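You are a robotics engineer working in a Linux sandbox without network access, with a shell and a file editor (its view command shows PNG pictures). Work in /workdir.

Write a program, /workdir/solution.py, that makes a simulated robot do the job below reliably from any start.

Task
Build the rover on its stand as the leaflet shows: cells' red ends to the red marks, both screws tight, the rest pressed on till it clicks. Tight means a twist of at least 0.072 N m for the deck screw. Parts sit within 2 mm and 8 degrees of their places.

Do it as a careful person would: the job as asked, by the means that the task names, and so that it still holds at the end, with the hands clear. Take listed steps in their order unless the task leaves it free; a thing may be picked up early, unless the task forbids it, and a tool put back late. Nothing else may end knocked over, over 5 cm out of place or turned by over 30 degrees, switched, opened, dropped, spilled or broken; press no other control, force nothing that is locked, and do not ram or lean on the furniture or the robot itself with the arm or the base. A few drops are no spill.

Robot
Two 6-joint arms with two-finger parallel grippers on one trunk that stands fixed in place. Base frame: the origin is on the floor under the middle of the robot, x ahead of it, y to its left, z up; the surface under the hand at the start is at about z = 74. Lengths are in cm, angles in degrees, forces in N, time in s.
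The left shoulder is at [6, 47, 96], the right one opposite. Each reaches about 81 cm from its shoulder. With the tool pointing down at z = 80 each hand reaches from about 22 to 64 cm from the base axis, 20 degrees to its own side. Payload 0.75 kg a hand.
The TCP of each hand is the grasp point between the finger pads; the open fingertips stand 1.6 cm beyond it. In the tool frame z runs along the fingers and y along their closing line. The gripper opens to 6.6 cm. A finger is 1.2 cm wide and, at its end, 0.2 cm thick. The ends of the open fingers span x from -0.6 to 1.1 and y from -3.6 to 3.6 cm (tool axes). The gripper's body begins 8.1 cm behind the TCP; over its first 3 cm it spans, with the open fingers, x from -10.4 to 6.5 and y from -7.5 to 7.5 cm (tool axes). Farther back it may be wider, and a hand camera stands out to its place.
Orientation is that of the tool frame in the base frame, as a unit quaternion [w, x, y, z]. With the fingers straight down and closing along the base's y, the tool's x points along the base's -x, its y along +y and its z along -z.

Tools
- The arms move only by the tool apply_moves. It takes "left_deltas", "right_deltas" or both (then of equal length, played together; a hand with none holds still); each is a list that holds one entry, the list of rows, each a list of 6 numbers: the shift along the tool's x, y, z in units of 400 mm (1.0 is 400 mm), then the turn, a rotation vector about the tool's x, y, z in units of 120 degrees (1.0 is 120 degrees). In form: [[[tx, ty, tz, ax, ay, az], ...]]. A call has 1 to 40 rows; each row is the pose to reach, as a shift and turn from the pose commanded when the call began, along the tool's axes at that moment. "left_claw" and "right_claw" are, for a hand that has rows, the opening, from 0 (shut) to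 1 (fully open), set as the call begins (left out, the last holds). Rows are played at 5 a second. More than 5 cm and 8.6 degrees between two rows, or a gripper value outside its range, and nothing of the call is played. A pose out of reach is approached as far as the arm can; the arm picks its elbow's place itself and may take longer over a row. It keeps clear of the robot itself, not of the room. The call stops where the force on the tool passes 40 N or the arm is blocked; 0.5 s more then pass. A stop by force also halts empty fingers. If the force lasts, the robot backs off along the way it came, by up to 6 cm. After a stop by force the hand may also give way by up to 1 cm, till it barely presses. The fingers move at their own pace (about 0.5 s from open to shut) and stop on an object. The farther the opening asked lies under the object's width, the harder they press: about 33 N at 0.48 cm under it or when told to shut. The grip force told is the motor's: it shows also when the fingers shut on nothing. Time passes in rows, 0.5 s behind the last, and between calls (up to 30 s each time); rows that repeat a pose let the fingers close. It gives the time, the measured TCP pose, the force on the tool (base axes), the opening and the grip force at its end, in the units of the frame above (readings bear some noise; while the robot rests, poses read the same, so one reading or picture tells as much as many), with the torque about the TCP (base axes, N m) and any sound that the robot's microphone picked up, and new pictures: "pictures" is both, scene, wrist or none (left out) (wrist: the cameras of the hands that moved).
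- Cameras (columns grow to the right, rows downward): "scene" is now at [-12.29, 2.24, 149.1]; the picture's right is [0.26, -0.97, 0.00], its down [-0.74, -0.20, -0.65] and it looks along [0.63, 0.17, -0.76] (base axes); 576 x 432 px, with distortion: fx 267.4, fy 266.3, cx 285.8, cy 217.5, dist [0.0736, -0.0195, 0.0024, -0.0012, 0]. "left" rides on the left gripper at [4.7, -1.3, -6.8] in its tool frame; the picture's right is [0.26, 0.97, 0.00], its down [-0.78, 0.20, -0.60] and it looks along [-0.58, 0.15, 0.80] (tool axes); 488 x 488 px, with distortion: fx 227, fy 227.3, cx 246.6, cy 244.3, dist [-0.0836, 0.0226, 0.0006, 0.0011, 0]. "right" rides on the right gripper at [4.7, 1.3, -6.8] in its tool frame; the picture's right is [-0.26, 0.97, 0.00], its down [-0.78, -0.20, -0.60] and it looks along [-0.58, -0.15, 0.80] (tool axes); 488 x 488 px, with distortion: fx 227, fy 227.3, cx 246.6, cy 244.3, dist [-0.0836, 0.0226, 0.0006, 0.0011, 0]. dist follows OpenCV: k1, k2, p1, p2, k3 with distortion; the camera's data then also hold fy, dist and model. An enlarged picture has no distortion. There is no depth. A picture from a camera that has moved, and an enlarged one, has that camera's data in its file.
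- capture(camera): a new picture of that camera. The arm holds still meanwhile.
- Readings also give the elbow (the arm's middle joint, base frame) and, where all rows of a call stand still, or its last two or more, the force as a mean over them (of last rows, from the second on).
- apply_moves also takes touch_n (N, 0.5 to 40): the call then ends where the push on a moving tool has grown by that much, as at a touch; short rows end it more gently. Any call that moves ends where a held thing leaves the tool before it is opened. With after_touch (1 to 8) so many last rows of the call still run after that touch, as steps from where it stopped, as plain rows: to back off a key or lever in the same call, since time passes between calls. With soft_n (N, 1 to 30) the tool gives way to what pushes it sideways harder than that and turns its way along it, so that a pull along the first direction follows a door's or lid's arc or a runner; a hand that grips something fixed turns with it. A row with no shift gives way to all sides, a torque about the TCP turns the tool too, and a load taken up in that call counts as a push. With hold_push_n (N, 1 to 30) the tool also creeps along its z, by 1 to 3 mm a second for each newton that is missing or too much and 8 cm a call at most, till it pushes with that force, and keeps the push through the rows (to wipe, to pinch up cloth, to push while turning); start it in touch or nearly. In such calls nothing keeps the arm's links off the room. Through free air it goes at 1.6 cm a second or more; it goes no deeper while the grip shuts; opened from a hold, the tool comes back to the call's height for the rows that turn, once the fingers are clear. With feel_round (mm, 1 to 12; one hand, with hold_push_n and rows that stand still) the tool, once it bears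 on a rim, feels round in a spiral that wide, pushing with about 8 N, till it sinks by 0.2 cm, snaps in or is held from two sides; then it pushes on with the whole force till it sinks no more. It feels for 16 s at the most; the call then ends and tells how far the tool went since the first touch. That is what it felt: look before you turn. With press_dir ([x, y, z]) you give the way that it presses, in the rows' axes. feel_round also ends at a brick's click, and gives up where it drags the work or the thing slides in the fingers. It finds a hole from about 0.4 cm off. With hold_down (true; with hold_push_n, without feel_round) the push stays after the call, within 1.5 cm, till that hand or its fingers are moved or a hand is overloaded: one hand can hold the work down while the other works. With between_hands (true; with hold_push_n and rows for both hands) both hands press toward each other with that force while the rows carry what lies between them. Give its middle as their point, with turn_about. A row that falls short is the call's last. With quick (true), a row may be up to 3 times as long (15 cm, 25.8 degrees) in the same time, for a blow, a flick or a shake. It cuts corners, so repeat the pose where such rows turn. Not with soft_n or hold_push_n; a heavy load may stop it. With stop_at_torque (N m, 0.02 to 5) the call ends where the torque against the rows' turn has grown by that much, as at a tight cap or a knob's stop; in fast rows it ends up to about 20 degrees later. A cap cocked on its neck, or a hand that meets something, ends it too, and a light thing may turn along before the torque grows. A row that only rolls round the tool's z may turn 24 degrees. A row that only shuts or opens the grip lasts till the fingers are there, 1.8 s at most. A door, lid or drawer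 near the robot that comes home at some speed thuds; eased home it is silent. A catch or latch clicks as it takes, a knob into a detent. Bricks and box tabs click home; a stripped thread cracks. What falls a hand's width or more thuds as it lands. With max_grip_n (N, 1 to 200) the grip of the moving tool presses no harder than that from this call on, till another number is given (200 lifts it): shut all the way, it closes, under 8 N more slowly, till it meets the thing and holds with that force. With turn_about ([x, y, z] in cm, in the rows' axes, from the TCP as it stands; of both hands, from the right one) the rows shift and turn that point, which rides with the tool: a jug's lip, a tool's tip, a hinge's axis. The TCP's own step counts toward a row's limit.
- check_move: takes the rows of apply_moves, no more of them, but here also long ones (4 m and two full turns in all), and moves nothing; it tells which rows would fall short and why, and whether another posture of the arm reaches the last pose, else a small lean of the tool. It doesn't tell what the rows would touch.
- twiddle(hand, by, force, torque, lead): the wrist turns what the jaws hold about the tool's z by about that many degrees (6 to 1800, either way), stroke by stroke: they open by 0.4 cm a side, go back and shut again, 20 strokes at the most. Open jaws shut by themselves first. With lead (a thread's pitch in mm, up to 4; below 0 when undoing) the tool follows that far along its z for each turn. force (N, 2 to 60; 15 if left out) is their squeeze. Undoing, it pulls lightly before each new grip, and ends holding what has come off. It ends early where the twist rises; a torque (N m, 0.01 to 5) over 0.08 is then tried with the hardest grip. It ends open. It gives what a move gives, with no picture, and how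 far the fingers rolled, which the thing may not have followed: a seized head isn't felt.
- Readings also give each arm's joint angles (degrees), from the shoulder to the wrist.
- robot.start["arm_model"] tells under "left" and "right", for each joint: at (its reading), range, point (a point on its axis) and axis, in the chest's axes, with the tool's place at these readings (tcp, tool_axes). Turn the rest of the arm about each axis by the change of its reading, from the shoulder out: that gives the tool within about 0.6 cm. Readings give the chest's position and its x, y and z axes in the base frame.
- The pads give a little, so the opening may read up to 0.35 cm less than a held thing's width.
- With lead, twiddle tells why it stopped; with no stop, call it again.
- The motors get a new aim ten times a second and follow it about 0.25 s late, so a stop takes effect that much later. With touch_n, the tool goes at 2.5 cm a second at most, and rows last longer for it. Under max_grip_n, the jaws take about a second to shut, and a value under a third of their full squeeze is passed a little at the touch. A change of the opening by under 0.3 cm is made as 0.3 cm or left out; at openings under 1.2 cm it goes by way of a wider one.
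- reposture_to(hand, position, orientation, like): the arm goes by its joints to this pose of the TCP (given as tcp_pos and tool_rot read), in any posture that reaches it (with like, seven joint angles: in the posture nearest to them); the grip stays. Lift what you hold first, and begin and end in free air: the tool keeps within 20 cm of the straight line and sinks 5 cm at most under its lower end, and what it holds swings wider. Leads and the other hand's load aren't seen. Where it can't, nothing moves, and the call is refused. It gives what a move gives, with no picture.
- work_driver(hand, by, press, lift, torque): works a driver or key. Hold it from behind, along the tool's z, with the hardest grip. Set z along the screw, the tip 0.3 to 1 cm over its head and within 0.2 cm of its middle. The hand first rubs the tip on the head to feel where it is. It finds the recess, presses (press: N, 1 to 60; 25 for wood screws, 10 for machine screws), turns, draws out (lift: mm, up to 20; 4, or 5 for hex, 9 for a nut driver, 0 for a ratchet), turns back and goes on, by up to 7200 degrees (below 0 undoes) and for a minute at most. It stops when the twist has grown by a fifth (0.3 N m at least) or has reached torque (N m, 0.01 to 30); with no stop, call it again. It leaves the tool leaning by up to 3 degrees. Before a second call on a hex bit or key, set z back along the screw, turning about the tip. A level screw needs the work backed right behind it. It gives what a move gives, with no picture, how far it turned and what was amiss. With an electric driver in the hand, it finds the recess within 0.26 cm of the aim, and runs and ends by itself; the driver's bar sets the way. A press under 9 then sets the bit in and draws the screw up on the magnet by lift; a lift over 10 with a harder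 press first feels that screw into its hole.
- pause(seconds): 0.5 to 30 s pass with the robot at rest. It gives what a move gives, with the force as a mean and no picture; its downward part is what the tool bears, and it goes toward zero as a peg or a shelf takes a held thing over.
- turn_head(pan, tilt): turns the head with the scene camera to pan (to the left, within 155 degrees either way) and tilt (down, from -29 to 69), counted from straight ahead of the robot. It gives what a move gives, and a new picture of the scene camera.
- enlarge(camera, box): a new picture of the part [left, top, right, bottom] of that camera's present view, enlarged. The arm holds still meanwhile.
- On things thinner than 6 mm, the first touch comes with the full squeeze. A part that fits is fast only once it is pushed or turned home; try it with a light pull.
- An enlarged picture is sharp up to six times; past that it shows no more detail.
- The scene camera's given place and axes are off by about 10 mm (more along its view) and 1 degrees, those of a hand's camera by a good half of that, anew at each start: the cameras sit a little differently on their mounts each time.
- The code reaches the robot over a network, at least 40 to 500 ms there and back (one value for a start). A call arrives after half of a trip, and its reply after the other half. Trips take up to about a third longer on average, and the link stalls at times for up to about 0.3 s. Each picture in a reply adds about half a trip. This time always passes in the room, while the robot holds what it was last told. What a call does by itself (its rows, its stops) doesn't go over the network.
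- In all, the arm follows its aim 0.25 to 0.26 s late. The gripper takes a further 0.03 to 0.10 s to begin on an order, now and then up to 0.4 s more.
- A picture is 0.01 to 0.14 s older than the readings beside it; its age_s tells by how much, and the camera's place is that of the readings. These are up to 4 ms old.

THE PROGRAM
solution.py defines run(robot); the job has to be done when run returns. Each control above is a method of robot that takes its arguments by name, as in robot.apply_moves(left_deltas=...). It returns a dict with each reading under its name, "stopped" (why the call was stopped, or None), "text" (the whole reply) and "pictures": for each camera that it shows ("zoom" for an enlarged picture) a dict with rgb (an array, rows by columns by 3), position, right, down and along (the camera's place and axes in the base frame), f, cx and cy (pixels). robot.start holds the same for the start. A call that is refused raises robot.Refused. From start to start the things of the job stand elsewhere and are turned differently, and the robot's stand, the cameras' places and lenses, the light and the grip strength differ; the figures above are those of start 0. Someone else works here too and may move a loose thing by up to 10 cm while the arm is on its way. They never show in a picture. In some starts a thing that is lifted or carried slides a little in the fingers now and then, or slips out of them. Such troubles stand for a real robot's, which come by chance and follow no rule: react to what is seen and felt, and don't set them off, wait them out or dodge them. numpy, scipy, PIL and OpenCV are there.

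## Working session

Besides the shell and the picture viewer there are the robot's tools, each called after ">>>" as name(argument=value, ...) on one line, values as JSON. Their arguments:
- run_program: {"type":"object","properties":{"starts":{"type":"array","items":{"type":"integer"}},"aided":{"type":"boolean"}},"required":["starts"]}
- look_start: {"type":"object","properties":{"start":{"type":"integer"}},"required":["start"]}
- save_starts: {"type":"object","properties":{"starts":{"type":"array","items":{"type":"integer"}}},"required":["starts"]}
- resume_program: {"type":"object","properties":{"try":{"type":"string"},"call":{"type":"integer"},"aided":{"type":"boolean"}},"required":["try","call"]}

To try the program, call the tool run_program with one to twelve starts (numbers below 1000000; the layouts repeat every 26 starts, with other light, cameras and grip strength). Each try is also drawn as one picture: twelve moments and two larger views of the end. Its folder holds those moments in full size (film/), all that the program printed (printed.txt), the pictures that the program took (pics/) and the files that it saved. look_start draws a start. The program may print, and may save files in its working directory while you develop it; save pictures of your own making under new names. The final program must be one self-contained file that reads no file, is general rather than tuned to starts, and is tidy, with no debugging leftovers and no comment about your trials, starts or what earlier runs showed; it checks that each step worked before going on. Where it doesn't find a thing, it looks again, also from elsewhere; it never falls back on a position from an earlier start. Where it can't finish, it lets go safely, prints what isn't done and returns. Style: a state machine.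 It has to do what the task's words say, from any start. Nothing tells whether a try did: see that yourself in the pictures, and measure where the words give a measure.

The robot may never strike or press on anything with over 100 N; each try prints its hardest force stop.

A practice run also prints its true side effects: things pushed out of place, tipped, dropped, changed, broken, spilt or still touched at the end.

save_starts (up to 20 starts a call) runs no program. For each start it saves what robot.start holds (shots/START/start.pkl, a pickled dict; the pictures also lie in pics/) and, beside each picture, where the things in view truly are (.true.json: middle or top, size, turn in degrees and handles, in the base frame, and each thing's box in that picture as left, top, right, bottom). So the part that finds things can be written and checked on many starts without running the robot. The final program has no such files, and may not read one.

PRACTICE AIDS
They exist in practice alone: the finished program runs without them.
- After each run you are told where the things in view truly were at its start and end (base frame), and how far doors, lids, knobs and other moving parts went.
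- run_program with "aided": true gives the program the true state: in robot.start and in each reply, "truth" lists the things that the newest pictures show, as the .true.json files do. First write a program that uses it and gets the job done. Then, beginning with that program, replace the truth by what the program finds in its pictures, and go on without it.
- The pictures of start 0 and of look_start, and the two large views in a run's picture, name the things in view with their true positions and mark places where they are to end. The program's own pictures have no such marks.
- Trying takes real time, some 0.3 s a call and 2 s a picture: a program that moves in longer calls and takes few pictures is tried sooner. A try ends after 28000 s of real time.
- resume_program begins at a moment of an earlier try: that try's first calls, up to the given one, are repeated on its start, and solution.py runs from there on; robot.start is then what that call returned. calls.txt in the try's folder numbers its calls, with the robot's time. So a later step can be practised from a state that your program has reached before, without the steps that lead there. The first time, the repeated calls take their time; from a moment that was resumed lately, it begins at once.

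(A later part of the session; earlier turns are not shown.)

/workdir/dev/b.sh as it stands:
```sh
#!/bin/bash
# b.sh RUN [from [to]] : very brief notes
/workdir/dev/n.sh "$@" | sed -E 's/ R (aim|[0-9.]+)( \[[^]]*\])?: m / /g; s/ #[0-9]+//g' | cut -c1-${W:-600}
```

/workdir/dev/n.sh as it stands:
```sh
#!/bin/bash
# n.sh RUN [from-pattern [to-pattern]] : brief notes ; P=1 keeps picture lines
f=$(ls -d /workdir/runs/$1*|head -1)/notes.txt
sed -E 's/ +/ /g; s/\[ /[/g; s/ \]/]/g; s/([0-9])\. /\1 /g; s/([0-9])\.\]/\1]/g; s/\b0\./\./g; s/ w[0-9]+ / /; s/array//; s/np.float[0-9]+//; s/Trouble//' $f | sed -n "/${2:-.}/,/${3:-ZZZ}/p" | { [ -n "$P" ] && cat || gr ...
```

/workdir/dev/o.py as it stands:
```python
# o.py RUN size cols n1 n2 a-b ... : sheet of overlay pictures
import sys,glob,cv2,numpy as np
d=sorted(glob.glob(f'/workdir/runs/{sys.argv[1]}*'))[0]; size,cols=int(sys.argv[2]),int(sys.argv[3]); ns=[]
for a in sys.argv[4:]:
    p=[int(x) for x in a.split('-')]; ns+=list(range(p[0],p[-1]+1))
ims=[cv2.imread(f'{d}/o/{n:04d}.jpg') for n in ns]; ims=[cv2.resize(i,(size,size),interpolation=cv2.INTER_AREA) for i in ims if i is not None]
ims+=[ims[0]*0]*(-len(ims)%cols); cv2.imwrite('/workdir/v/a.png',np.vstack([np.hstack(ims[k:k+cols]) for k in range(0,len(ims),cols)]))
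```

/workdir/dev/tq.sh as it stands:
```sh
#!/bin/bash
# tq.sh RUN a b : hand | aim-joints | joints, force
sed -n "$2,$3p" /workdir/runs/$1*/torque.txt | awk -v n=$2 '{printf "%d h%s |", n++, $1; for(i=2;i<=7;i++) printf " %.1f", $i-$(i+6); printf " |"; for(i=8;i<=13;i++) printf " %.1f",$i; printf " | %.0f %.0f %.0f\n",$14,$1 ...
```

```bash
cd /workdir; W=900 dev/b.sh 052_start14 | grep -B1 -m1 '!!'; echo; W=1100 dev/b.sh 052_start13 | grep '!!' | sed -E 's/drag \[([^]]*)\] \[([^]]*)\] \[([^]]*)\] \[([^]]*)\] \[([^]]*)\];/m \1 w \2 off \5;/g'; echo;  W=2600 dev/b.sh 052_start16 | grep '!!' | sed -E 's/\(the readings.{0,50}//g; s/^.*(return_driver)/\1/'
```

```text
pick t763 cell left cost 5.0 cell tilt 23>0 w1.85 at [65 34 75];insert t786 cell; [-6 -4 45] .4; [9 8 -9] .1; check ((.9), ([-.07, .04, -.08, -.27, -.29, .01]));CK355;
pick t804 bumper left cost 2.0 bumper tilt 10>10 w2.28 at [40 34 75];insert t832 bumper; !! ("the rover can't be made out");insert t841 bumper; !! ("the rover can't be made out"); > 380 stopped in row 13 (left hand): the force on the tool passed its limit at 40 N (the readings are from after the stop); the c; !! ('the left arm was stopped: stopped in row 13 (left hand): the force on the tool passed its limit at 40 N (the readings are fr;CK388;

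pick t498 clip right cost 25.5 direct False clip tilt 40>40 w2.7 at [70 -23 75]; !! ("the grip on the clip is .0 cm wide, which doesn't fit");CK233;
pick t1551 shield left cost .0 shield tilt 10>10 w3.4 at [61 31 75];insert t1580 shield; !! ('the rover sits askew on its stand');reseat t1583 shield; m .57 -.79 -.06 w .1 -.46 0 off -.11 -.07 .19 -.15 1.83 .09; !! ('the rover sits askew on its stand');reseat t1621 shield; m .03 -.5 -.04 w .08 -.5 0 off -.14 -.06 .19 -.07 2.29 -.15;insert t1654 shield; [-10 6 96] .3; [-1 9 26] .2; [1 11 13] .4; [-1 11 11] .4; > 737 heard: snap; [-3 8 3] .3 snap;CK740;
pick t1766 antenna left cost 10.3 antenna tilt 31>60 w1.57 at [45 37 75];insert t1801 antenna; hold 22 [3.97 -3.76 .32] 40; [2 4 94] .3; [1 -4 71] .3; R stir0.07: m [-5 -3 35] .6; [-4 2 43] .4; [-6 1 11] .3; [-4 4 7] .6; > 814 heard: snap; [-5 3 -3] .3 snap;CK820; !! ('there is no way to bring the red dome to its place');CK821;

return_driver t1304 controller; > 623 stopped in row 5 (right hand): the force on the tool passed its limit at 40 N rm was stopped: stopped in row 5 (right hand): the force on the tool passed its limit at 40 N 670] .1 click; [6 -3 598] .2 click; [0 4 513] .2 click; [-1 3 -10] .2 click;CK647;
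pick t1942 wheel left cost 1.4 wheel tilt 11>18 w5.2 at [46 30 77];insert t1984 wheel; hold 13 [4.51 -3.41 .38] 60; [139 -6 0] .3; [85 -6 0] .4; [61 -12 29] 1.2; R stir0.07: m [74 -13 -11] .7; R stir0.13: m [73 -17 -12] .4; R stir0.19: m [69 -11 0] .6; [143 11 6] .3; [89 -4 25] .4; [69 -17 69] 1.1; R stir0.07: m [79 -8 15] .3; R stir0.13: m [78 -8 15] .3; R stir0.19: m [76 -15 21] .4;watch t2079 wheel; > 985 right hand out of reach, approached as far as the arm can: row 2 (row 2: the arm would meet the other arm; short by .5 cm a; > 987 right hand out of reach, approached as far as the arm can: row 3 (row 3: the arm would meet the other arm; short by 1.1 cm ; !! ('the right arm did not get where it was sent');insert t2102 wheel; hold 13 [4.51 -3.41 .38] 60; > 996 right hand out of reach, approached as far as the arm can: row 32 (row 32: the arm would meet the other arm; short by 1.4 c; !! ('the right arm did not get where it was sent');CK1005;
```

```bash
cd /workdir && sed -n '/^pick t804/,/^insert t841/p' runs/052_start14/notes.txt | cut -c1-110 | head -24; n=$(grep -c apply_moves <(awk '$2<833' runs/052_start14/calls.txt)); dev/tq.sh 052_start14 $((n-8)) $((n+1)); awk '$2>795 && $2<834 {printf "%s %s %s; ",$1,$2,$4}' runs/052_start14/calls.txt
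```

```text
pick t804 w477 bumper left cost 2.0 direct True bumper tilt 10>10 w2.28 at [40. 34. 75.]
   #117 bumper 0.70 sh1.00 [ 0.59  0.07 -0.13  3.74 -1.51 -1.84] n1 r0.8 0.1s
   #118 bumper 0.71 sh1.00 [ 0.01 -0.02  0.01  2.32 -0.95  0.07] n1 r0.8 0.1s
carry t824 w483 bumper
   #119 bumper 0.90 sh0.63 [-0.08 -0.03  0.11 -0.32  0.08 -0.37] n7 r1.3 0.1s
   #120 bumper 0.73 sh0.64 [ 0.01  0.2  -0.35 -1.63  2.41  0.3 ] n7 r1.3 0.3s
   #121 bumper 0.73 sh0.63 [ 0.01  0.21 -0.35 -1.62  2.38  0.3 ] n25 r1.3 0.4s
   #122 bumper 0.75 sh0.63 [-0.05 -0.01  0.21 -2.73  0.4  -0.56] n7 r1.2 0.1s
   #123 bumper 0.75 sh0.63 [-0.05 -0.01  0.21 -2.72  0.4  -0.56] n25 r1.2 0.3s
insert t832 w490 bumper
   #124 built 0.10 sh0.58 [-0.24  0.13  0.04 -0.59  0.15  0.37] n7 r0.8 0.2s
   #125 built 0.09 sh0.59 [ 0.27  0.04 -0.22 -0.78  0.48  0.35] n25 r0.8 1.1s
   #126 built 0.12 sh0.60 [-0.19  0.14 -0.14  1.34  0.28  0.59] n9 r0.8 0.8s
   #127 built 0.13 sh0.58 [-0.23  0.1  -0.02  2.91 -1.36  1.97] n45 r2.4 1.3s
   #128 built 0.11 sh0.59 [-0.17  0.14 -0.11 -0.1   0.25 -0.24] n7 r0.8 0.2s
   #129 built 0.10 sh0.59 [-0.17  0.2  -0.12  0.39  0.26  0.14] n25 r0.8 0.6s
   #130 built 0.10 sh0.59 [-0.15  0.07 -0.05  3.64 -1.31  1.44] n9 r0.8 0.4s
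   #131 built 0.10 sh0.58 [-0.25  0.15  0.01 -0.25  1.7  -0.33] n45 r2.4 0.6s
  !! Trouble("the rover can't be made out")
recover t832 w498 bumper
carry t838 w499 bumper
   #132 bumper 0.75 sh0.63 [-0.   -0.    0.01 -0.13  0.16 -0.02] n7 r1.2 0.2s
   #133 bumper 0.75 sh0.63 [-0.   -0.    0.01 -0.14  0.16 -0.02] n25 r1.2 0.4s
   #134 bumper 0.76 sh0.61 [-0.01  0.    0.17 -2.08 -0.02 -0.16] n7 r1.2 0.2s
249 h0 | 0.0 0.2 -0.5 -0.0 -0.5 0.0 | 17.8 19.6 132.0 -1.6 18.9 13.9 | -6 2 4
250 h0 | -0.1 0.0 0.1 0.6 -0.3 -0.5 | 17.8 19.8 132.1 -1.8 18.6 14.1 | 1 -1 3
251 h0 | -0.1 -0.0 0.1 0.6 -0.3 -0.5 | 17.8 19.9 132.1 -1.8 18.6 14.1 | 0 0 7
252 h0 | -0.1 -0.0 0.1 0.6 -0.3 -0.5 | 17.8 19.9 132.1 -1.8 18.6 14.1 | 0 -0 6
253 h0 | 0.0 -1.8 -0.6 0.5 0.1 -0.6 | 17.7 15.2 132.0 -0.9 23.4 13.1 | -1 0 -7
254 h0 | 0.2 0.8 0.6 -0.1 -0.9 0.4 | 44.1 36.5 82.0 13.0 53.4 -51.6 | 1 1 18
255 h0 | 0.2 1.2 0.5 -0.2 -0.5 0.2 | 45.3 36.5 82.0 9.3 53.2 -48.0 | -7 8 18
256 h0 | 0.2 0.6 -0.5 -0.2 0.2 0.0 | 46.3 37.5 79.7 6.1 56.0 -44.8 | -8 8 8
257 h0 | -0.2 2.0 0.2 0.2 -0.6 -0.2 | 55.2 34.6 88.7 5.0 47.6 -35.9 | -4 6 25
258 h0 | -0.6 -1.5 0.6 -0.1 -0.2 0.1 | 55.1 33.6 92.7 6.1 40.7 -37.4 | 4 -10 4
350 796.9 apply_moves; 351 799.0 apply_moves; 352 800.1 apply_moves; 353 801.6 apply_moves; 354 804.1 apply_moves; 355 804.3 enlarge; 356 810.7 apply_moves; 357 810.9 enlarge; 358 813.4 apply_moves; 359 813.6 enlarge; 360 816.0 apply_moves; 361 817.7 apply_moves; 362 820.2 apply_moves; 363 821.7 apply_moves; 364 824.2 apply_moves; 365 824.4 enlarge; 366 829.7 apply_moves; 367 829.9 enlarge; 368 832.3 apply_moves; 369 832.5 enlarge; 370 833.2 enlarge; 
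```

```bash
cd /workdir && python3 dev/o.py 052_start14 380 3 115-120 && cp v/a.png v/b.png && python3 dev/o.py 052_start14 380 3 122-127 && python3 - <<'EOF'
import cv2,numpy as np
a,b=cv2.imread('/workdir/v/b.png'),cv2.imread('/workdir/v/a.png'); t=lambda im,k:im[380*(k//3):380*(k//3+1),380*(k%3):380*(k%3+1)]
cv2.imwrite('/workdir/v/a.png',np.vstack([np.hstack([t(a,0),t(a,2),t(a,4)]),np.hstack([t(a,5),t(b,0),t(b,2)])]))
EOF
dev/tq.sh 052_start14 242 248
```

```text
242 h0 | 0.1 -0.4 -0.2 -0.2 -0.0 0.1 | 48.1 54.7 51.2 2.0 75.2 136.7 | 2 -3 3
243 h0 | 0.1 -0.8 -0.1 -0.1 -0.4 0.1 | 48.1 55.7 50.4 2.0 75.0 137.1 | -11 14 1
244 h0 | 0.0 -1.8 -0.2 0.1 -0.0 -0.1 | 48.1 55.7 50.4 1.9 74.9 137.1 | 0 0 -1
245 h0 | 0.0 -1.8 -0.2 0.1 -0.0 -0.1 | 48.1 55.7 50.3 1.9 74.9 137.1 | 1 -1 -0
246 h0 | 0.1 -2.9 -0.8 0.0 0.4 -0.2 | 48.1 52.7 48.2 2.0 79.7 136.9 | 2 -3 -5
247 h0 | -0.2 -1.8 0.2 -0.0 -0.4 0.1 | 18.7 11.4 133.0 -0.7 26.1 15.4 | 7 -3 -6
248 h0 | -0.2 0.0 -0.5 0.0 -0.2 -0.4 | 17.8 17.0 132.3 -0.9 21.1 13.3 | -6 2 4
```

View /workdir/v/a.png

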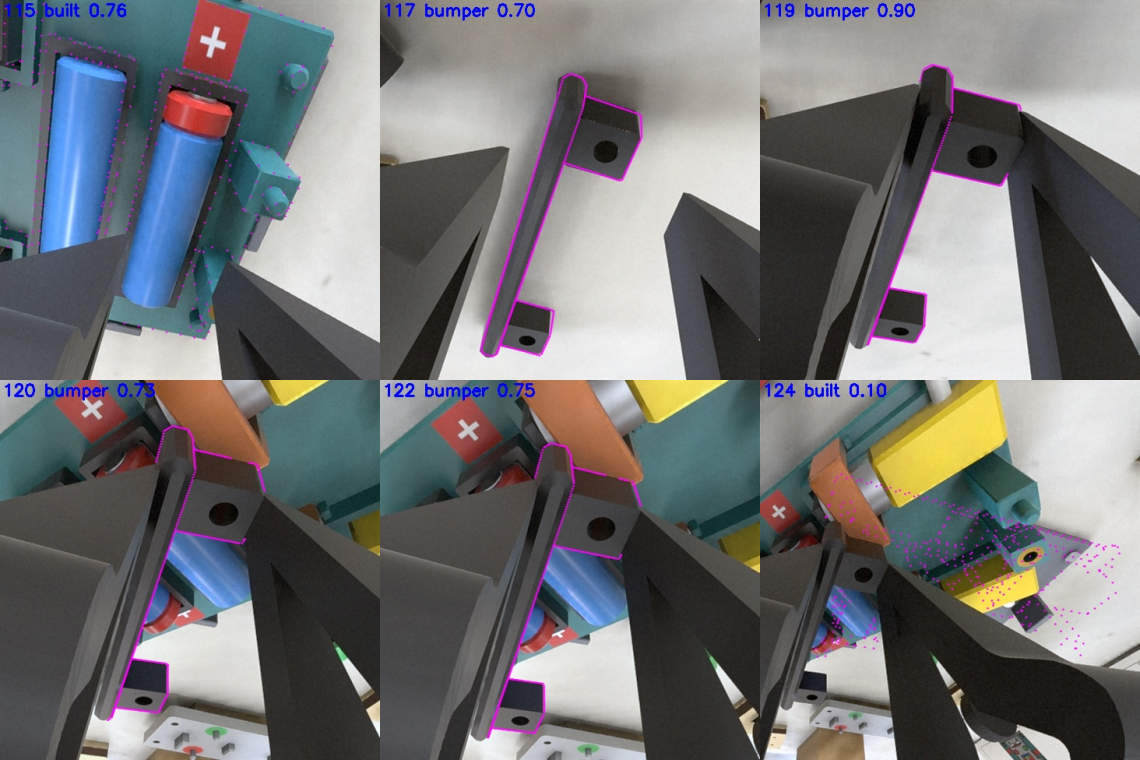

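```bash
cd /workdir; wc src/*.py; cat src/f_bench.py
```

```text
   178    886   6384 src/a_core.py
   157    977   7832 src/b_geom.py
   212   1585  11372 src/c_shapes.py
   422   3075  23612 src/d_vision.py
   306   2076  17149 src/e_arm.py
   413   2844  24045 src/f_bench.py
   515   3822  29799 src/g_plan.py
   751   3959  37320 src/h_job.py
  2954  19224 157513 total


# ---------------------------------------------------------------- the bench

class Thing:
    def __init__(self, kind, t, shape=None, margin=0.0):
        self.kind, self.pose, self.shape, self.margin = kind, t, shape or SHAPES[kind], margin
        self.inspected, self.perched, self.vetted, self.driven, self.shifts = False, False, False, False, 0

    @property
    def centre(self):
        return apply(self.pose, self.shape.centre)

    @property
    def points(self):
        return apply(self.pose, self.shape.hull)


class Spheres:
    """A shape that is made of spheres, to keep clear of."""

    def __init__(self, centres, radii):
        self.centres, self.radii = centres, radii
        self.points = np.vstack([centres - radii[:, None], centres + radii[:, None]])

    def distance(self, points):
        return (cdist(points, self.centres) - self.radii).min(1)


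def obstacles(arm, joints, opening=None):
    """An arm and its load at some joints, as things for the other arm to keep clear of."""
    centres, radii = arm.spheres(joints, opening, False)
    load = [Thing(arm.load.kind, arm.tips(joints) @ arm.held(), margin=0.5)] if arm.load else []
    return [Thing("arm", np.eye(4), Spheres(centres, radii + 0.7))] + load


def drawn(things):
    return [(thing.shape, thing.pose) for thing in things]


def gaps(things, centres, radii=0.0, most=3.0):
    """How far spheres (..., 3) are from the nearest of the things."""
    flat, radii = centres.reshape(-1, 3), np.broadcast_to(radii, centres.shape[:-1]).ravel()
    out = np.full(len(flat), most)
    for thing in things:
        points = apply(thing.pose, thing.shape.points)
        near = np.arange(len(flat))
        for axis, low, high in zip(range(3), points.min(0), points.max(0)):
            near = near[abs(flat[near, axis] - (low + high) / 2) - thing.margin < (high - low) / 2 + radii[near] + out[near]]
        if len(near):
            distances = thing.shape.distance(apply(inv(thing.pose), flat[near]))
            out[near] = np.minimum(out[near], distances - radii[near] - thing.margin)
    return out.reshape(centres.shape[:-1])


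def sweep(hand, start, goal):
    """The joints on a way between two postures: straight for the tool if the arm can do that."""
    joints = np.linspace(start, goal, int(abs(goal - start) @ [0.6, 0.6, 0.4, 0.25, 0.25, 0.15]) + 3)
    tools = forward(hand, joints)
    tools[:, :3, 3] = np.linspace(tools[0, :3, 3], tools[-1, :3, 3], len(tools))
    straight = inverse(hand, tools)
    least = min(0, joint_margin(start), joint_margin(goal)) - 0.01
    return straight if joint_margin(straight).min() > least and abs(np.diff(straight, axis=0)).max() < 6 else joints


GRIP_DOUBTS, WATCH_DOUBTS, SLID_DOUBTS = np.array([(0.15, 0.04, 0.15, 1.5, 4, 1.5), (0.25, 0.1, 0.25, 2, 6, 2),
                                                   (0.6, 0.04, 0.6, 3, 18, 3)])
ASKEW = 1.5  # degrees


class Bench:
    """What is known about the things on the bench, and how the arms get round them."""

    def __init__(self, robot):
        self.robot, self.scene, self.eye = robot, Camera(robot, "scene"), None
        self.arms = [Arm(robot, hand) for hand in HANDS]
        self.arms[1].partner, self.arms[0].partner = self.arms
        self.fixtures = self.body()
        self.loose, self.fitted, self.built, self.outline, self.holder, self.driver = [], [], None, None, None, None
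        self.random, self.calibrated, self.askew = np.random.default_rng(0), False, None

    @property
    def rover(self):
        return self.fitted[0].pose

    def body(self):
        """The robot's own trunk, where the arms' bases have turned out to be."""
        bases = [arm.base(arm.state) for arm in self.arms]
        return [Thing("platform", shift(*np.mean([base[:3, 3] for base in bases], 0)), margin=3.2)] + [
            Thing("turret", base @ shift(*SHOULDER[hand]), margin=2.2) for base, hand in zip(bases, HANDS)]

    def hiding(self, arm):
        """What of the arms may hide things from a hand's camera."""
        return arm.hiding() + ([] if arm.partner.parked else arm.partner.hiding())

    def things(self, without=()):
        return [thing for thing in self.fixtures + self.fitted + self.loose if thing not in without]

    def inside(self, places):
        """How far places lie within the part of the table on which the job is laid out."""
        return -(places[..., :2] @ self.outline[:, :2].T + self.outline[:, 2]).max(-1)

    @staticmethod
    def allowed(places):
        return (places[:, 0] > 17) & (places[:, 0] < 80) & (abs(places[:, 1]) < 70)

    def overview(self):
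        """One large view of the bench, put together from enlarged pictures of the scene camera."""
        focal, centre, image = 1200.0, np.array([1020.0, 620.0]), np.zeros((1000, 2040, 3), np.float32)

        def spread_out(picture, slopes):
            source = np.float32(slopes * picture["f"] + [picture["cx"] - 0.5, picture["cy"] - 0.5])
            return cv2.remap(picture["rgb"], source, None, cv2.INTER_CUBIC, borderMode=cv2.BORDER_REPLICATE)

        whole = self.scene.enlarged((np.array([(0, 0), (2040, 1000)]) - centre) / focal)
        for left, top in itertools.product(range(0, 2040, 510), range(0, 1000, 334)):
            tile = image[top:top + 334, left:left + 510]
            slopes = (np.dstack(np.meshgrid(*map(np.arange, tile.shape[1::-1]))) + [left, top] - centre) / focal
            picture = self.scene.enlarged(np.array([slopes[y, x] - 0.02 * np.array([2 * x + 1, 2 * y + 1])
                                                    for x in (0, -1) for y in (0, -1)]))
            tile[:] = spread_out(picture, slopes)
            tile *= np.median((spread_out(whole, slopes[::4, ::4]).sum(2) + 1.0) / (tile[::4, ::4].sum(2) + 1))
        view = View(image, focal, centre, camera_pose(picture) if self.eye is None else self.eye)
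        (left, top), (right, bottom) = view.pixels([(62, 30, TABLE_TOP), (32, -15, TABLE_TOP)]).astype(int)
        middle = image[top:bottom, left:right]
        self.scene.tint = table_tint(middle)
        view.image = image * np.float32(balanced(middle, self.scene.tint).mean((0, 1)) / middle.mean((0, 1)))
        return view

    def best_of(self, view, kind, guess_lists, reach, spread, least):
        fits = [locate(view, SHAPES[kind], guesses, reach, spread, drawn(self.things())) for guesses in guess_lists]
        best = max(filter(None, fits), key=lambda fit: fit.score, default=None)
        if not best or best.score < least:
            raise Trouble(f"the {kind} is not in sight")
        return best.pose

    def find_station(self, view):
        """Finds the chassis, levels the view by it, and finds the things that stay where they are."""
        del self.fixtures[3:], self.fitted[:]
        height = TABLE_TOP + PLATE_HEIGHT
        places = seeds(view, "teal", 9, height, drawn(self.things()), self.allowed, 4)
        seen = self.best_of(view, "chassis", [
            [shift(*place + (view.eye[:3, 3] - place) * nearer) @ spin(0, 0, yaw) for yaw in range(-110, -69, 5)
             for nearer in (-0.03, 0, 0.03)] for place in places], 5, (3, 3, 3, 1, 1, 3), 0.6)
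        place = view.ground(view.pixels(seen[None, :3, 3]), height)[0]
        rover = shift(*place) @ spin(0, 0, rotvec(seen)[2])
        self.eye = view.eye = rover @ inv(seen) @ view.eye
        self.add_to_rover(Thing("chassis", rover))
        self.fixtures.append(Thing("stand", rover))
        self.fixtures.append(Thing("leaflet", self.best_of(view, "leaflet", [
            [rover @ shift(x, y, -PLATE_HEIGHT) @ spin(0, 0, yaw) for yaw in range(-28, 29, 4)]
            for x in (-9, 0, 9) for y in (19, 28)], 7, (3, 3, 0.3, 0.5, 0.5, 3), 0.1)))
        places = seeds(view, "red", 7, TABLE_TOP + 18, drawn(self.things()), lambda p: p[:, 0] < 80, 3)
        holder = self.best_of(view, "driver in holder", [yawed("holder", [np.eye(4)], place, 8) for place in places],
                              4, (3, 3, 0.3, 0.5, 0.5, 10), 0.5)
        self.holder, self.driver = Thing("holder", holder), Thing("driver", holder @ IN_HOLDER)
        self.fixtures += [self.holder, self.driver]

    def candidates(self, view, kind, count, rests, least, hiding=()):
        """Up to so many parts of a kind that a view shows and that are not known yet, the likeliest first."""
        small = kind == "screw"
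        solid_things = [thing for thing in self.things() if thing.kind != "lump" or small]
        fits, found = [], []

        def allowed(places):
            return self.allowed(places) & (gaps(solid_things, places) > (0.9 if small else -9))

        for fit in search(view, kind, rests, drawn(self.things()) + list(hiding), allowed, count + 14):
            part = Thing(kind, laid(kind, fit.pose))
            seen = view.pixels(apply(fit.pose, part.shape.centre[None]))
            part.pose[:3, 3] += view.ground(seen, part.centre[2])[0] - part.centre
            if fit.score > least and gaps(solid_things, part.points).min() > (0.5 if small else -0.5):
                fits.append((fit.score, part))
                found = []
                for score, other in sorted(fits, key=lambda pair: -pair[0]):
                    if all(norm(other.centre - rival.centre) > 1 for _, rival in found):
                        found.append((score, other))
                if not small and sum(score > 0.8 for score, _ in found) >= count:
                    break
        return [part for _, part in found[:count]]

    def perched_candidates(self, view, kind, hiding):
        """Parts of a kind that a view shows lying anyhow, on the table or on other things, the likeliest first."""
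        shape, things, eye = SHAPES[kind], self.things(), view.eye[:3, 3]
        others, found, leaflet = drawn(things) + hiding, [], [thing for thing in things if thing.kind == "leaflet"]
        flat = np.array(yawed(kind, RESTS[kind], (0, 0), 5))[:, :3, :3]
        tipped = Rotation.from_rotvec(self.random.normal(0, 0.25, (400, 3))).as_matrix() @ self.random.choice(flat, 400)
        turns = np.vstack([tipped, Rotation.random(300, self.random).as_matrix()])
        outlines = (shape.hull - shape.centre) @ np.swapaxes(turns, 1, 2)
        for place in seeds(view, LOOKS[kind][0], patch_size(shape), TABLE_TOP, others, self.allowed, 3, True):
            centres = place + np.arange(0, 14, 0.3)[:, None] * unit(eye - place)
            points = centres[:, None, None] + outlines[:, ::2]
            sunk = np.minimum(gaps(things, points, most=0.1), points[..., 2] - TABLE_TOP).min(2) < -0.15
            lowest = np.minimum(len(centres) - sunk[::-1].argmax(0), len(centres) - 1) * sunk.any(0)
            guesses = [pose(rot, centres[k] - rot @ shape.centre) for rot, k in zip(turns, lowest)]
            fit = locate(view, shape, guesses, 0.3 + 0.6 * shape.radius, (2, 2, 1, 15, 15, 15), others, 12)
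            if (fit and fit.score > 0.5 and fit.share > 0.3 and gaps(leaflet, apply(fit.pose, shape.centre)) > 1.5
                    and not explained(view, shape, fit.pose, others)):
                found.append((fit.score, Thing(kind, fit.pose)))
                found[-1][1].perched = True
        return [part for _, part in sorted(found, key=lambda pair: -pair[0])]

    def missing(self, kind):
        return KIT[kind] - sum(thing.kind == kind for thing in self.things() + [arm.load for arm in self.arms if arm.load])

    def survey(self, view):
        """Finds the loose parts afresh."""
        self.loose = []
        self.fixtures = [thing for thing in self.fixtures if thing.kind != "lump"]
        for rests, least in ((USUAL_RESTS, 0.6), (RESTS, 0.52)):
            for kind in KIT:
                if kind == "bumper" and rests is USUAL_RESTS:
                    self.fixtures += [Thing("lump", np.eye(4), shape, -0.2)
                                      for shape in lumps(view, drawn(self.things()), self.allowed)]
                if self.missing(kind) > 0:
                    self.loose += self.candidates(view, kind, self.missing(kind), rests[kind], least)
        if self.outline is None:
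            self.outline = ConvexHull(np.vstack([thing.points[:, :2] for thing in self.things()[3:]])).equations

    def room(self, arm, joints, opening=None, without=()):
        """The least distance of an arm, at joints (..., 6), from the table, the things and the other arm."""
        other, (centres, radii) = arm.partner, arm.spheres(joints, opening)
        things = self.things(without) + ([] if other.parked else obstacles(other, other.joints))
        return np.minimum(gaps(things, centres, radii), centres[..., 2] - radii - TABLE_TOP).min(-1)

    def route(self, arm, goal, opening=None):
        """Paths that lead an arm to a posture, clear of everything; a load is kept low and over the table."""
        if joint_margin(goal) < -2:
            raise Trouble(f"the {arm.hand} arm can't reach")
        ends = np.array([arm.joints, goal])
        end_room, end_places = self.room(arm, ends, opening), arm.tips(ends)[:, :3, 3]

        def spare(joints, wanted):
            away = np.linalg.norm(arm.tips(joints)[:, None, :3, 3] - end_places, axis=2)
            return self.room(arm, joints, opening) - np.minimum(wanted, (end_room - 0.15 + 0.15 * away).min(1))

        lifted = [arm.solve(shift(0, 0, up) @ tips) for tips in arm.tips(ends) for up in (2, 5, 10)]
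        leaning = [q - (0, lean, 0, 0, 0, 0) for q in np.linspace(*ends, 5) for lean in (3, 7, 13, 21, 32)]
        stray = ends[0] + self.random.random((60, 6)) * (goal - ends[0]) + self.random.normal(
            (0, -12, 0, 0, 0, 0), (10, 12, 15, 25, 20, 25), (60, 6))
        ways = np.vstack([lifted, leaning, stray])
        ways = ways[joint_margin(ways) > 2]
        for wanted in (2.0, 1.0, 0.3):
            nodes = np.vstack([ends, ways[spare(ways, wanted) > 0]])
            places = arm.tips(nodes)[:, :3, 3]
            costs = np.linalg.norm(places[:, None] - places, axis=2) + 0.1 * abs(nodes[:, None] - nodes).sum(2) + 2
            if arm.load:
                costs[:, 2:] += np.maximum(places[2:, 2] - end_places[:, 2].max(), 0) + 20 * (self.inside(places[2:]) < 0)
            queue, reached = [(0.0, 0.0, [0])], {}
            for _ in range(400):
                while queue and queue[0][2][-1] in reached:
                    heapq.heappop(queue)
                if not queue:
                    break
                _, spent, trail = heapq.heappop(queue)
                last = trail[-1]
                path = sweep(arm.hand, nodes[trail[-2]], nodes[last]) if last else None
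                if last and spare(path, wanted).min() < 0:
                    continue
                reached[last] = path
                if last == 1:
                    return [reached[k] for k in trail[1:]]
                for k in set(range(len(nodes))) - set(reached):
                    heapq.heappush(queue, (spent + costs[last, k] + costs[k, 1], spent + costs[last, k], trail + [k]))
        raise Trouble(f"there is no free way for the {arm.hand} arm")

    def go(self, arm, joints, opening=None):
        widest = arm.opening if opening is None else max(opening, arm.opening)
        paths = self.route(arm, joints, widest)
        arm.parked = False
        arm.follow(paths, opening=opening)

    def park(self, arm):
        """Takes an arm out of the way and out of the scene camera's sight."""
        rest = inverse(arm.hand, shift(32, SHOULDER[arm.hand][1] * 50 / 47, 112) @ spin(0, 180, 0))
        if not arm.parked:
            arm.follow(self.route(arm, rest) if self.fitted else [sweep(arm.hand, arm.joints, rest)])
        if not arm.in_step:
            arm.renew_aim()
        arm.parked = True

    def viewpoints(self, arm, point, distances, tilts=(0, 20, 40, 55)):
        """Free postures in which the fingers point at a place from some way off."""
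        turns = [spin(0, 0, way) @ spin(0, 180 - tilt, 0) @ spin(0, 0, roll) for tilt in tilts
                 for way in range(0, 360 if tilt else 1, 30) for roll in range(0, 360, 30)]
        joints = arm.solve(np.array([shift(*point) @ t @ shift(0, 0, -d) for t in turns for d in distances]))
        joints = joints[(joint_margin(joints) > 8) & (joints[:, 2] > 30)]
        return joints[self.room(arm, joints) > 2.5]

    def go_and_face(self, arm, point, distances, like=None):
        """Brings a hand's camera to bear on a point, in a posture like a given one."""
        joints = self.viewpoints(arm, point, distances)
        if not len(joints):
            raise Trouble(f"the {arm.hand} arm can't get a view")
        like = arm.joints if like is None else like
        self.go(arm, joints[(np.linalg.norm(joints - like, axis=1) + 100 * arm.tips(joints)[:, 2, 2]).argmin()])

    def see_fingers(self, arm):
        """Learns how a hand's camera sits from where it shows the fingertips."""
        (shape, tips), eye = arm.fingers()[0], arm.eye()

        def predict(state):
            return eye @ inv(arm.lens(state))

        view = arm.camera.look(eye, apply(tips, shape.points), 0.8)
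        fit = locate(view, shape, [tips], 1.0, arm.spread(predict, shape.centre) + np.diag([0.01] * 3 + [0.1] * 3),
                     arm.fingers()[1:])
        if fit and fit.score > 0.6:
            arm.learn(predict, fit.pose, fit.information, shape.centre, (0.03, 0.5))

    def see(self, arm, shape, predict, points, hiding, least, view=None, vet=None):
        """Finds a shape whose pose depends on what is known of an arm, and learns from it. Gives the fit, or None."""
        expected, size = predict(arm.state), 0.8 if shape is SHAPES["bit"] else shape.radius
        spread = 2 * arm.spread(predict, shape.centre) + np.diag([0.03] * 3 + [0.3] * 3)
        reach = min(2 * np.sqrt(np.trace(spread[:3, :3])), 5)
        view = view or arm.camera.look(arm.eye(), points, min(reach, 3))
        fit = None
        for count, tries in ((6, 3), (24, 8)):
            steps = [np.zeros(6), *self.random.multivariate_normal(np.zeros(6), spread, count)]
            found = locate(view, shape, [nudged(expected, apply(expected, shape.centre), step) for step in steps],
                           reach, spread, hiding, tries, True)
            fit = max(filter(None, (fit, found)), key=lambda some: some.score, default=None)
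            if fit and fit.score > (0.68 if shape is self.built else 0.78):
                break
        if vet:
            vet(view, fit)
        if fit and shape is self.built and fit.share > 0.3 and path_lengths(np.array([expected, fit.pose]), 0.22, 0.8)[0] < 1:
            least -= 0.14
        if not fit or fit.score < least:
            return None
        sight = np.r_[apply(fit.pose, shape.centre) - view.eye[:3, 3], 0, 0, 0] * 0.025 / size
        noise = np.linalg.inv(fit.information + 1e-4 * np.eye(6)) + np.outer(sight, sight)
        arm.learn(predict, fit.pose, np.linalg.inv(noise), shape.centre, (0.012, 0.08 + 2.5 / size ** 2))
        return fit

    def see_rover(self, arm, view=None):
        """Learns where an arm is from a view of the rover, unless that turns out to sit askew."""
        eye, rover, hiding = arm.eye(), self.rover, self.hiding(arm) + drawn(self.loose)

        def vet(view, fit):
            if not self.calibrated or (fit and fit.score > 0.56 and angle_between(fit.pose[:3, 2], EZ) < ASKEW):
                return
            for reach, yaws in ((0.8, [0]), (2.4, (0, -5, 5, -10, 10))):
                guesses = [rover @ spin(x, y, z) for z, x, y in itertools.product(yaws, (0, -3, 3), (0, -3, 3))]
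                fit = locate(view, self.built, guesses, reach, (0.4 * reach,) * 2 + (0.4, 4, 4, 2 * reach), hiding, 6, True)
                if fit and fit.score > 0.6 and fit.share > 0.2:
                    if angle_between(fit.pose[:3, 2], EZ) > ASKEW:
                        self.askew = fit.pose
                        raise Trouble("the rover sits askew on its stand")
                    return arm.shaken(rover[:3, 3], 3 * reach)

        return self.see(arm, self.built, lambda state: eye @ inv(arm.eye(state)) @ rover, apply(rover, self.built.hull),
                        hiding, 0.56, view, vet)

    def see_load(self, arm, doubts):
        """Learns how the load sits in the fingers."""
        eye, shape = arm.eye(), arm.load.shape
        arm.carry(arm.load, arm.held(), doubts)
        return self.see(arm, shape, lambda state: eye @ inv(arm.lens(state)) @ arm.held(state),
                        apply(arm.tips() @ arm.held(), shape.hull), arm.fingers() + drawn(self.things()),
                        0.6 if arm.load.kind == "screw" else 0.42)

    def see_bit(self, arm):
        """Learns where the tip of the driver is in the fingers."""
        eye, driver = arm.eye(), arm.tips() @ arm.held()
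        return self.see(arm, SHAPES["bit"], lambda state: eye @ inv(arm.lens(state)) @ arm.held(state),
                        apply(driver, SHAPES["bit"].hull), arm.fingers() + [(SHAPES["handle"], driver)], 0.7)

    def watch_load(self, arm, view):
        """Learns where the load is, or the tip of the driver, from a view of the other hand's camera."""
        shape, least, hiding = arm.load.shape, 0.6, arm.fingers() + arm.partner.fingers() + drawn(self.things())
        if arm.load is self.driver:
            shape, least, hiding = SHAPES["bit"], 0.72, hiding + [(SHAPES["handle"], arm.tips() @ arm.held())]
        return self.see(arm, shape, lambda state: arm.tips(None, state) @ arm.held(state), None, hiding, least, view)

    def see_part(self, arm, part, reach):
        """Finds a loose part anew within a reach of where it was; a wide reach allows for any turn. True if it is there."""
        eye, shape, kind = arm.eye(), part.shape, part.kind
        view = arm.camera.look(eye, part.points, reach + 0.4)
        guesses, toppled, slope = [part.pose], [], 10 if part.perched else 6 if kind in PROPPED else 1.5
        if reach > 1 and not part.perched:
            for t in yawed(kind, RESTS[kind], part.centre, 10 if shape.radius > 4 else 15):
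                (guesses if angle_between(t[2, :3], laid(kind, part.pose)[2, :3]) < 5 else toppled).append(t)
        others, spread = arm.hiding() + drawn(self.things([part])), (reach, reach, 0.3 + 0.4 * part.perched, slope, slope, 10)
        fit, rival = (some and locate(view, shape, some, reach, spread, others, 6) for some in (guesses, toppled))
        fit = rival if rival and (not fit or rival.score > fit.score + 0.05) else fit
        if not fit or fit.score < (0.55 if kind == "screw" else 0.48) or fit.share < 0.25 or (
                part.perched and explained(view, shape, fit.pose, others)):
            return False
        mirror = fit.pose @ spin(0, 180, 0)
        if kind == "motor" and abs(mirror[2, 2]) > 0.7 and shaft_sign(view, mirror) > shaft_sign(view, fit.pose) + 1:
            fit.pose = mirror
            if reach <= 1:
                part.pose, part.inspected = mirror, False
                return False
        seen, rest = inv(eye) @ fit.pose, laid(kind, fit.pose)
        part.perched &= path_lengths(np.array([rest, fit.pose]), 0.4, 8)[0] > 1
        if part.perched or kind in PROPPED:
            part.pose = untwisted(kind, fit.pose, part.pose)
        else:
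            doubt = np.diag(np.square([30, 30, 1.0 if kind == "screw" else 0.08, 1.5, 1.5, 90]))
            doubt += np.linalg.inv(fit.information + 1e-4 * np.eye(6))
            arm.learn(lambda state: eye @ inv(arm.eye(state)) @ rest, fit.pose, np.linalg.inv(doubt), shape.centre)
            part.pose = laid(kind, arm.eye() @ seen)
            ray = apply(arm.eye() @ seen, shape.centre) - arm.eye()[:3, 3]
            part.pose[:3, 3] += arm.eye()[:3, 3] + ray * (part.centre[2] - arm.eye()[2, 3]) / ray[2] - part.centre
        part.inspected = True
        return True

    def add_to_rover(self, part):
        self.fitted.append(part)
        self.built = Shape([piece for thing in self.fitted if thing.kind != "screw"
                            for piece in moved(inv(self.rover) @ thing.pose, SOLIDS[thing.kind])])
```

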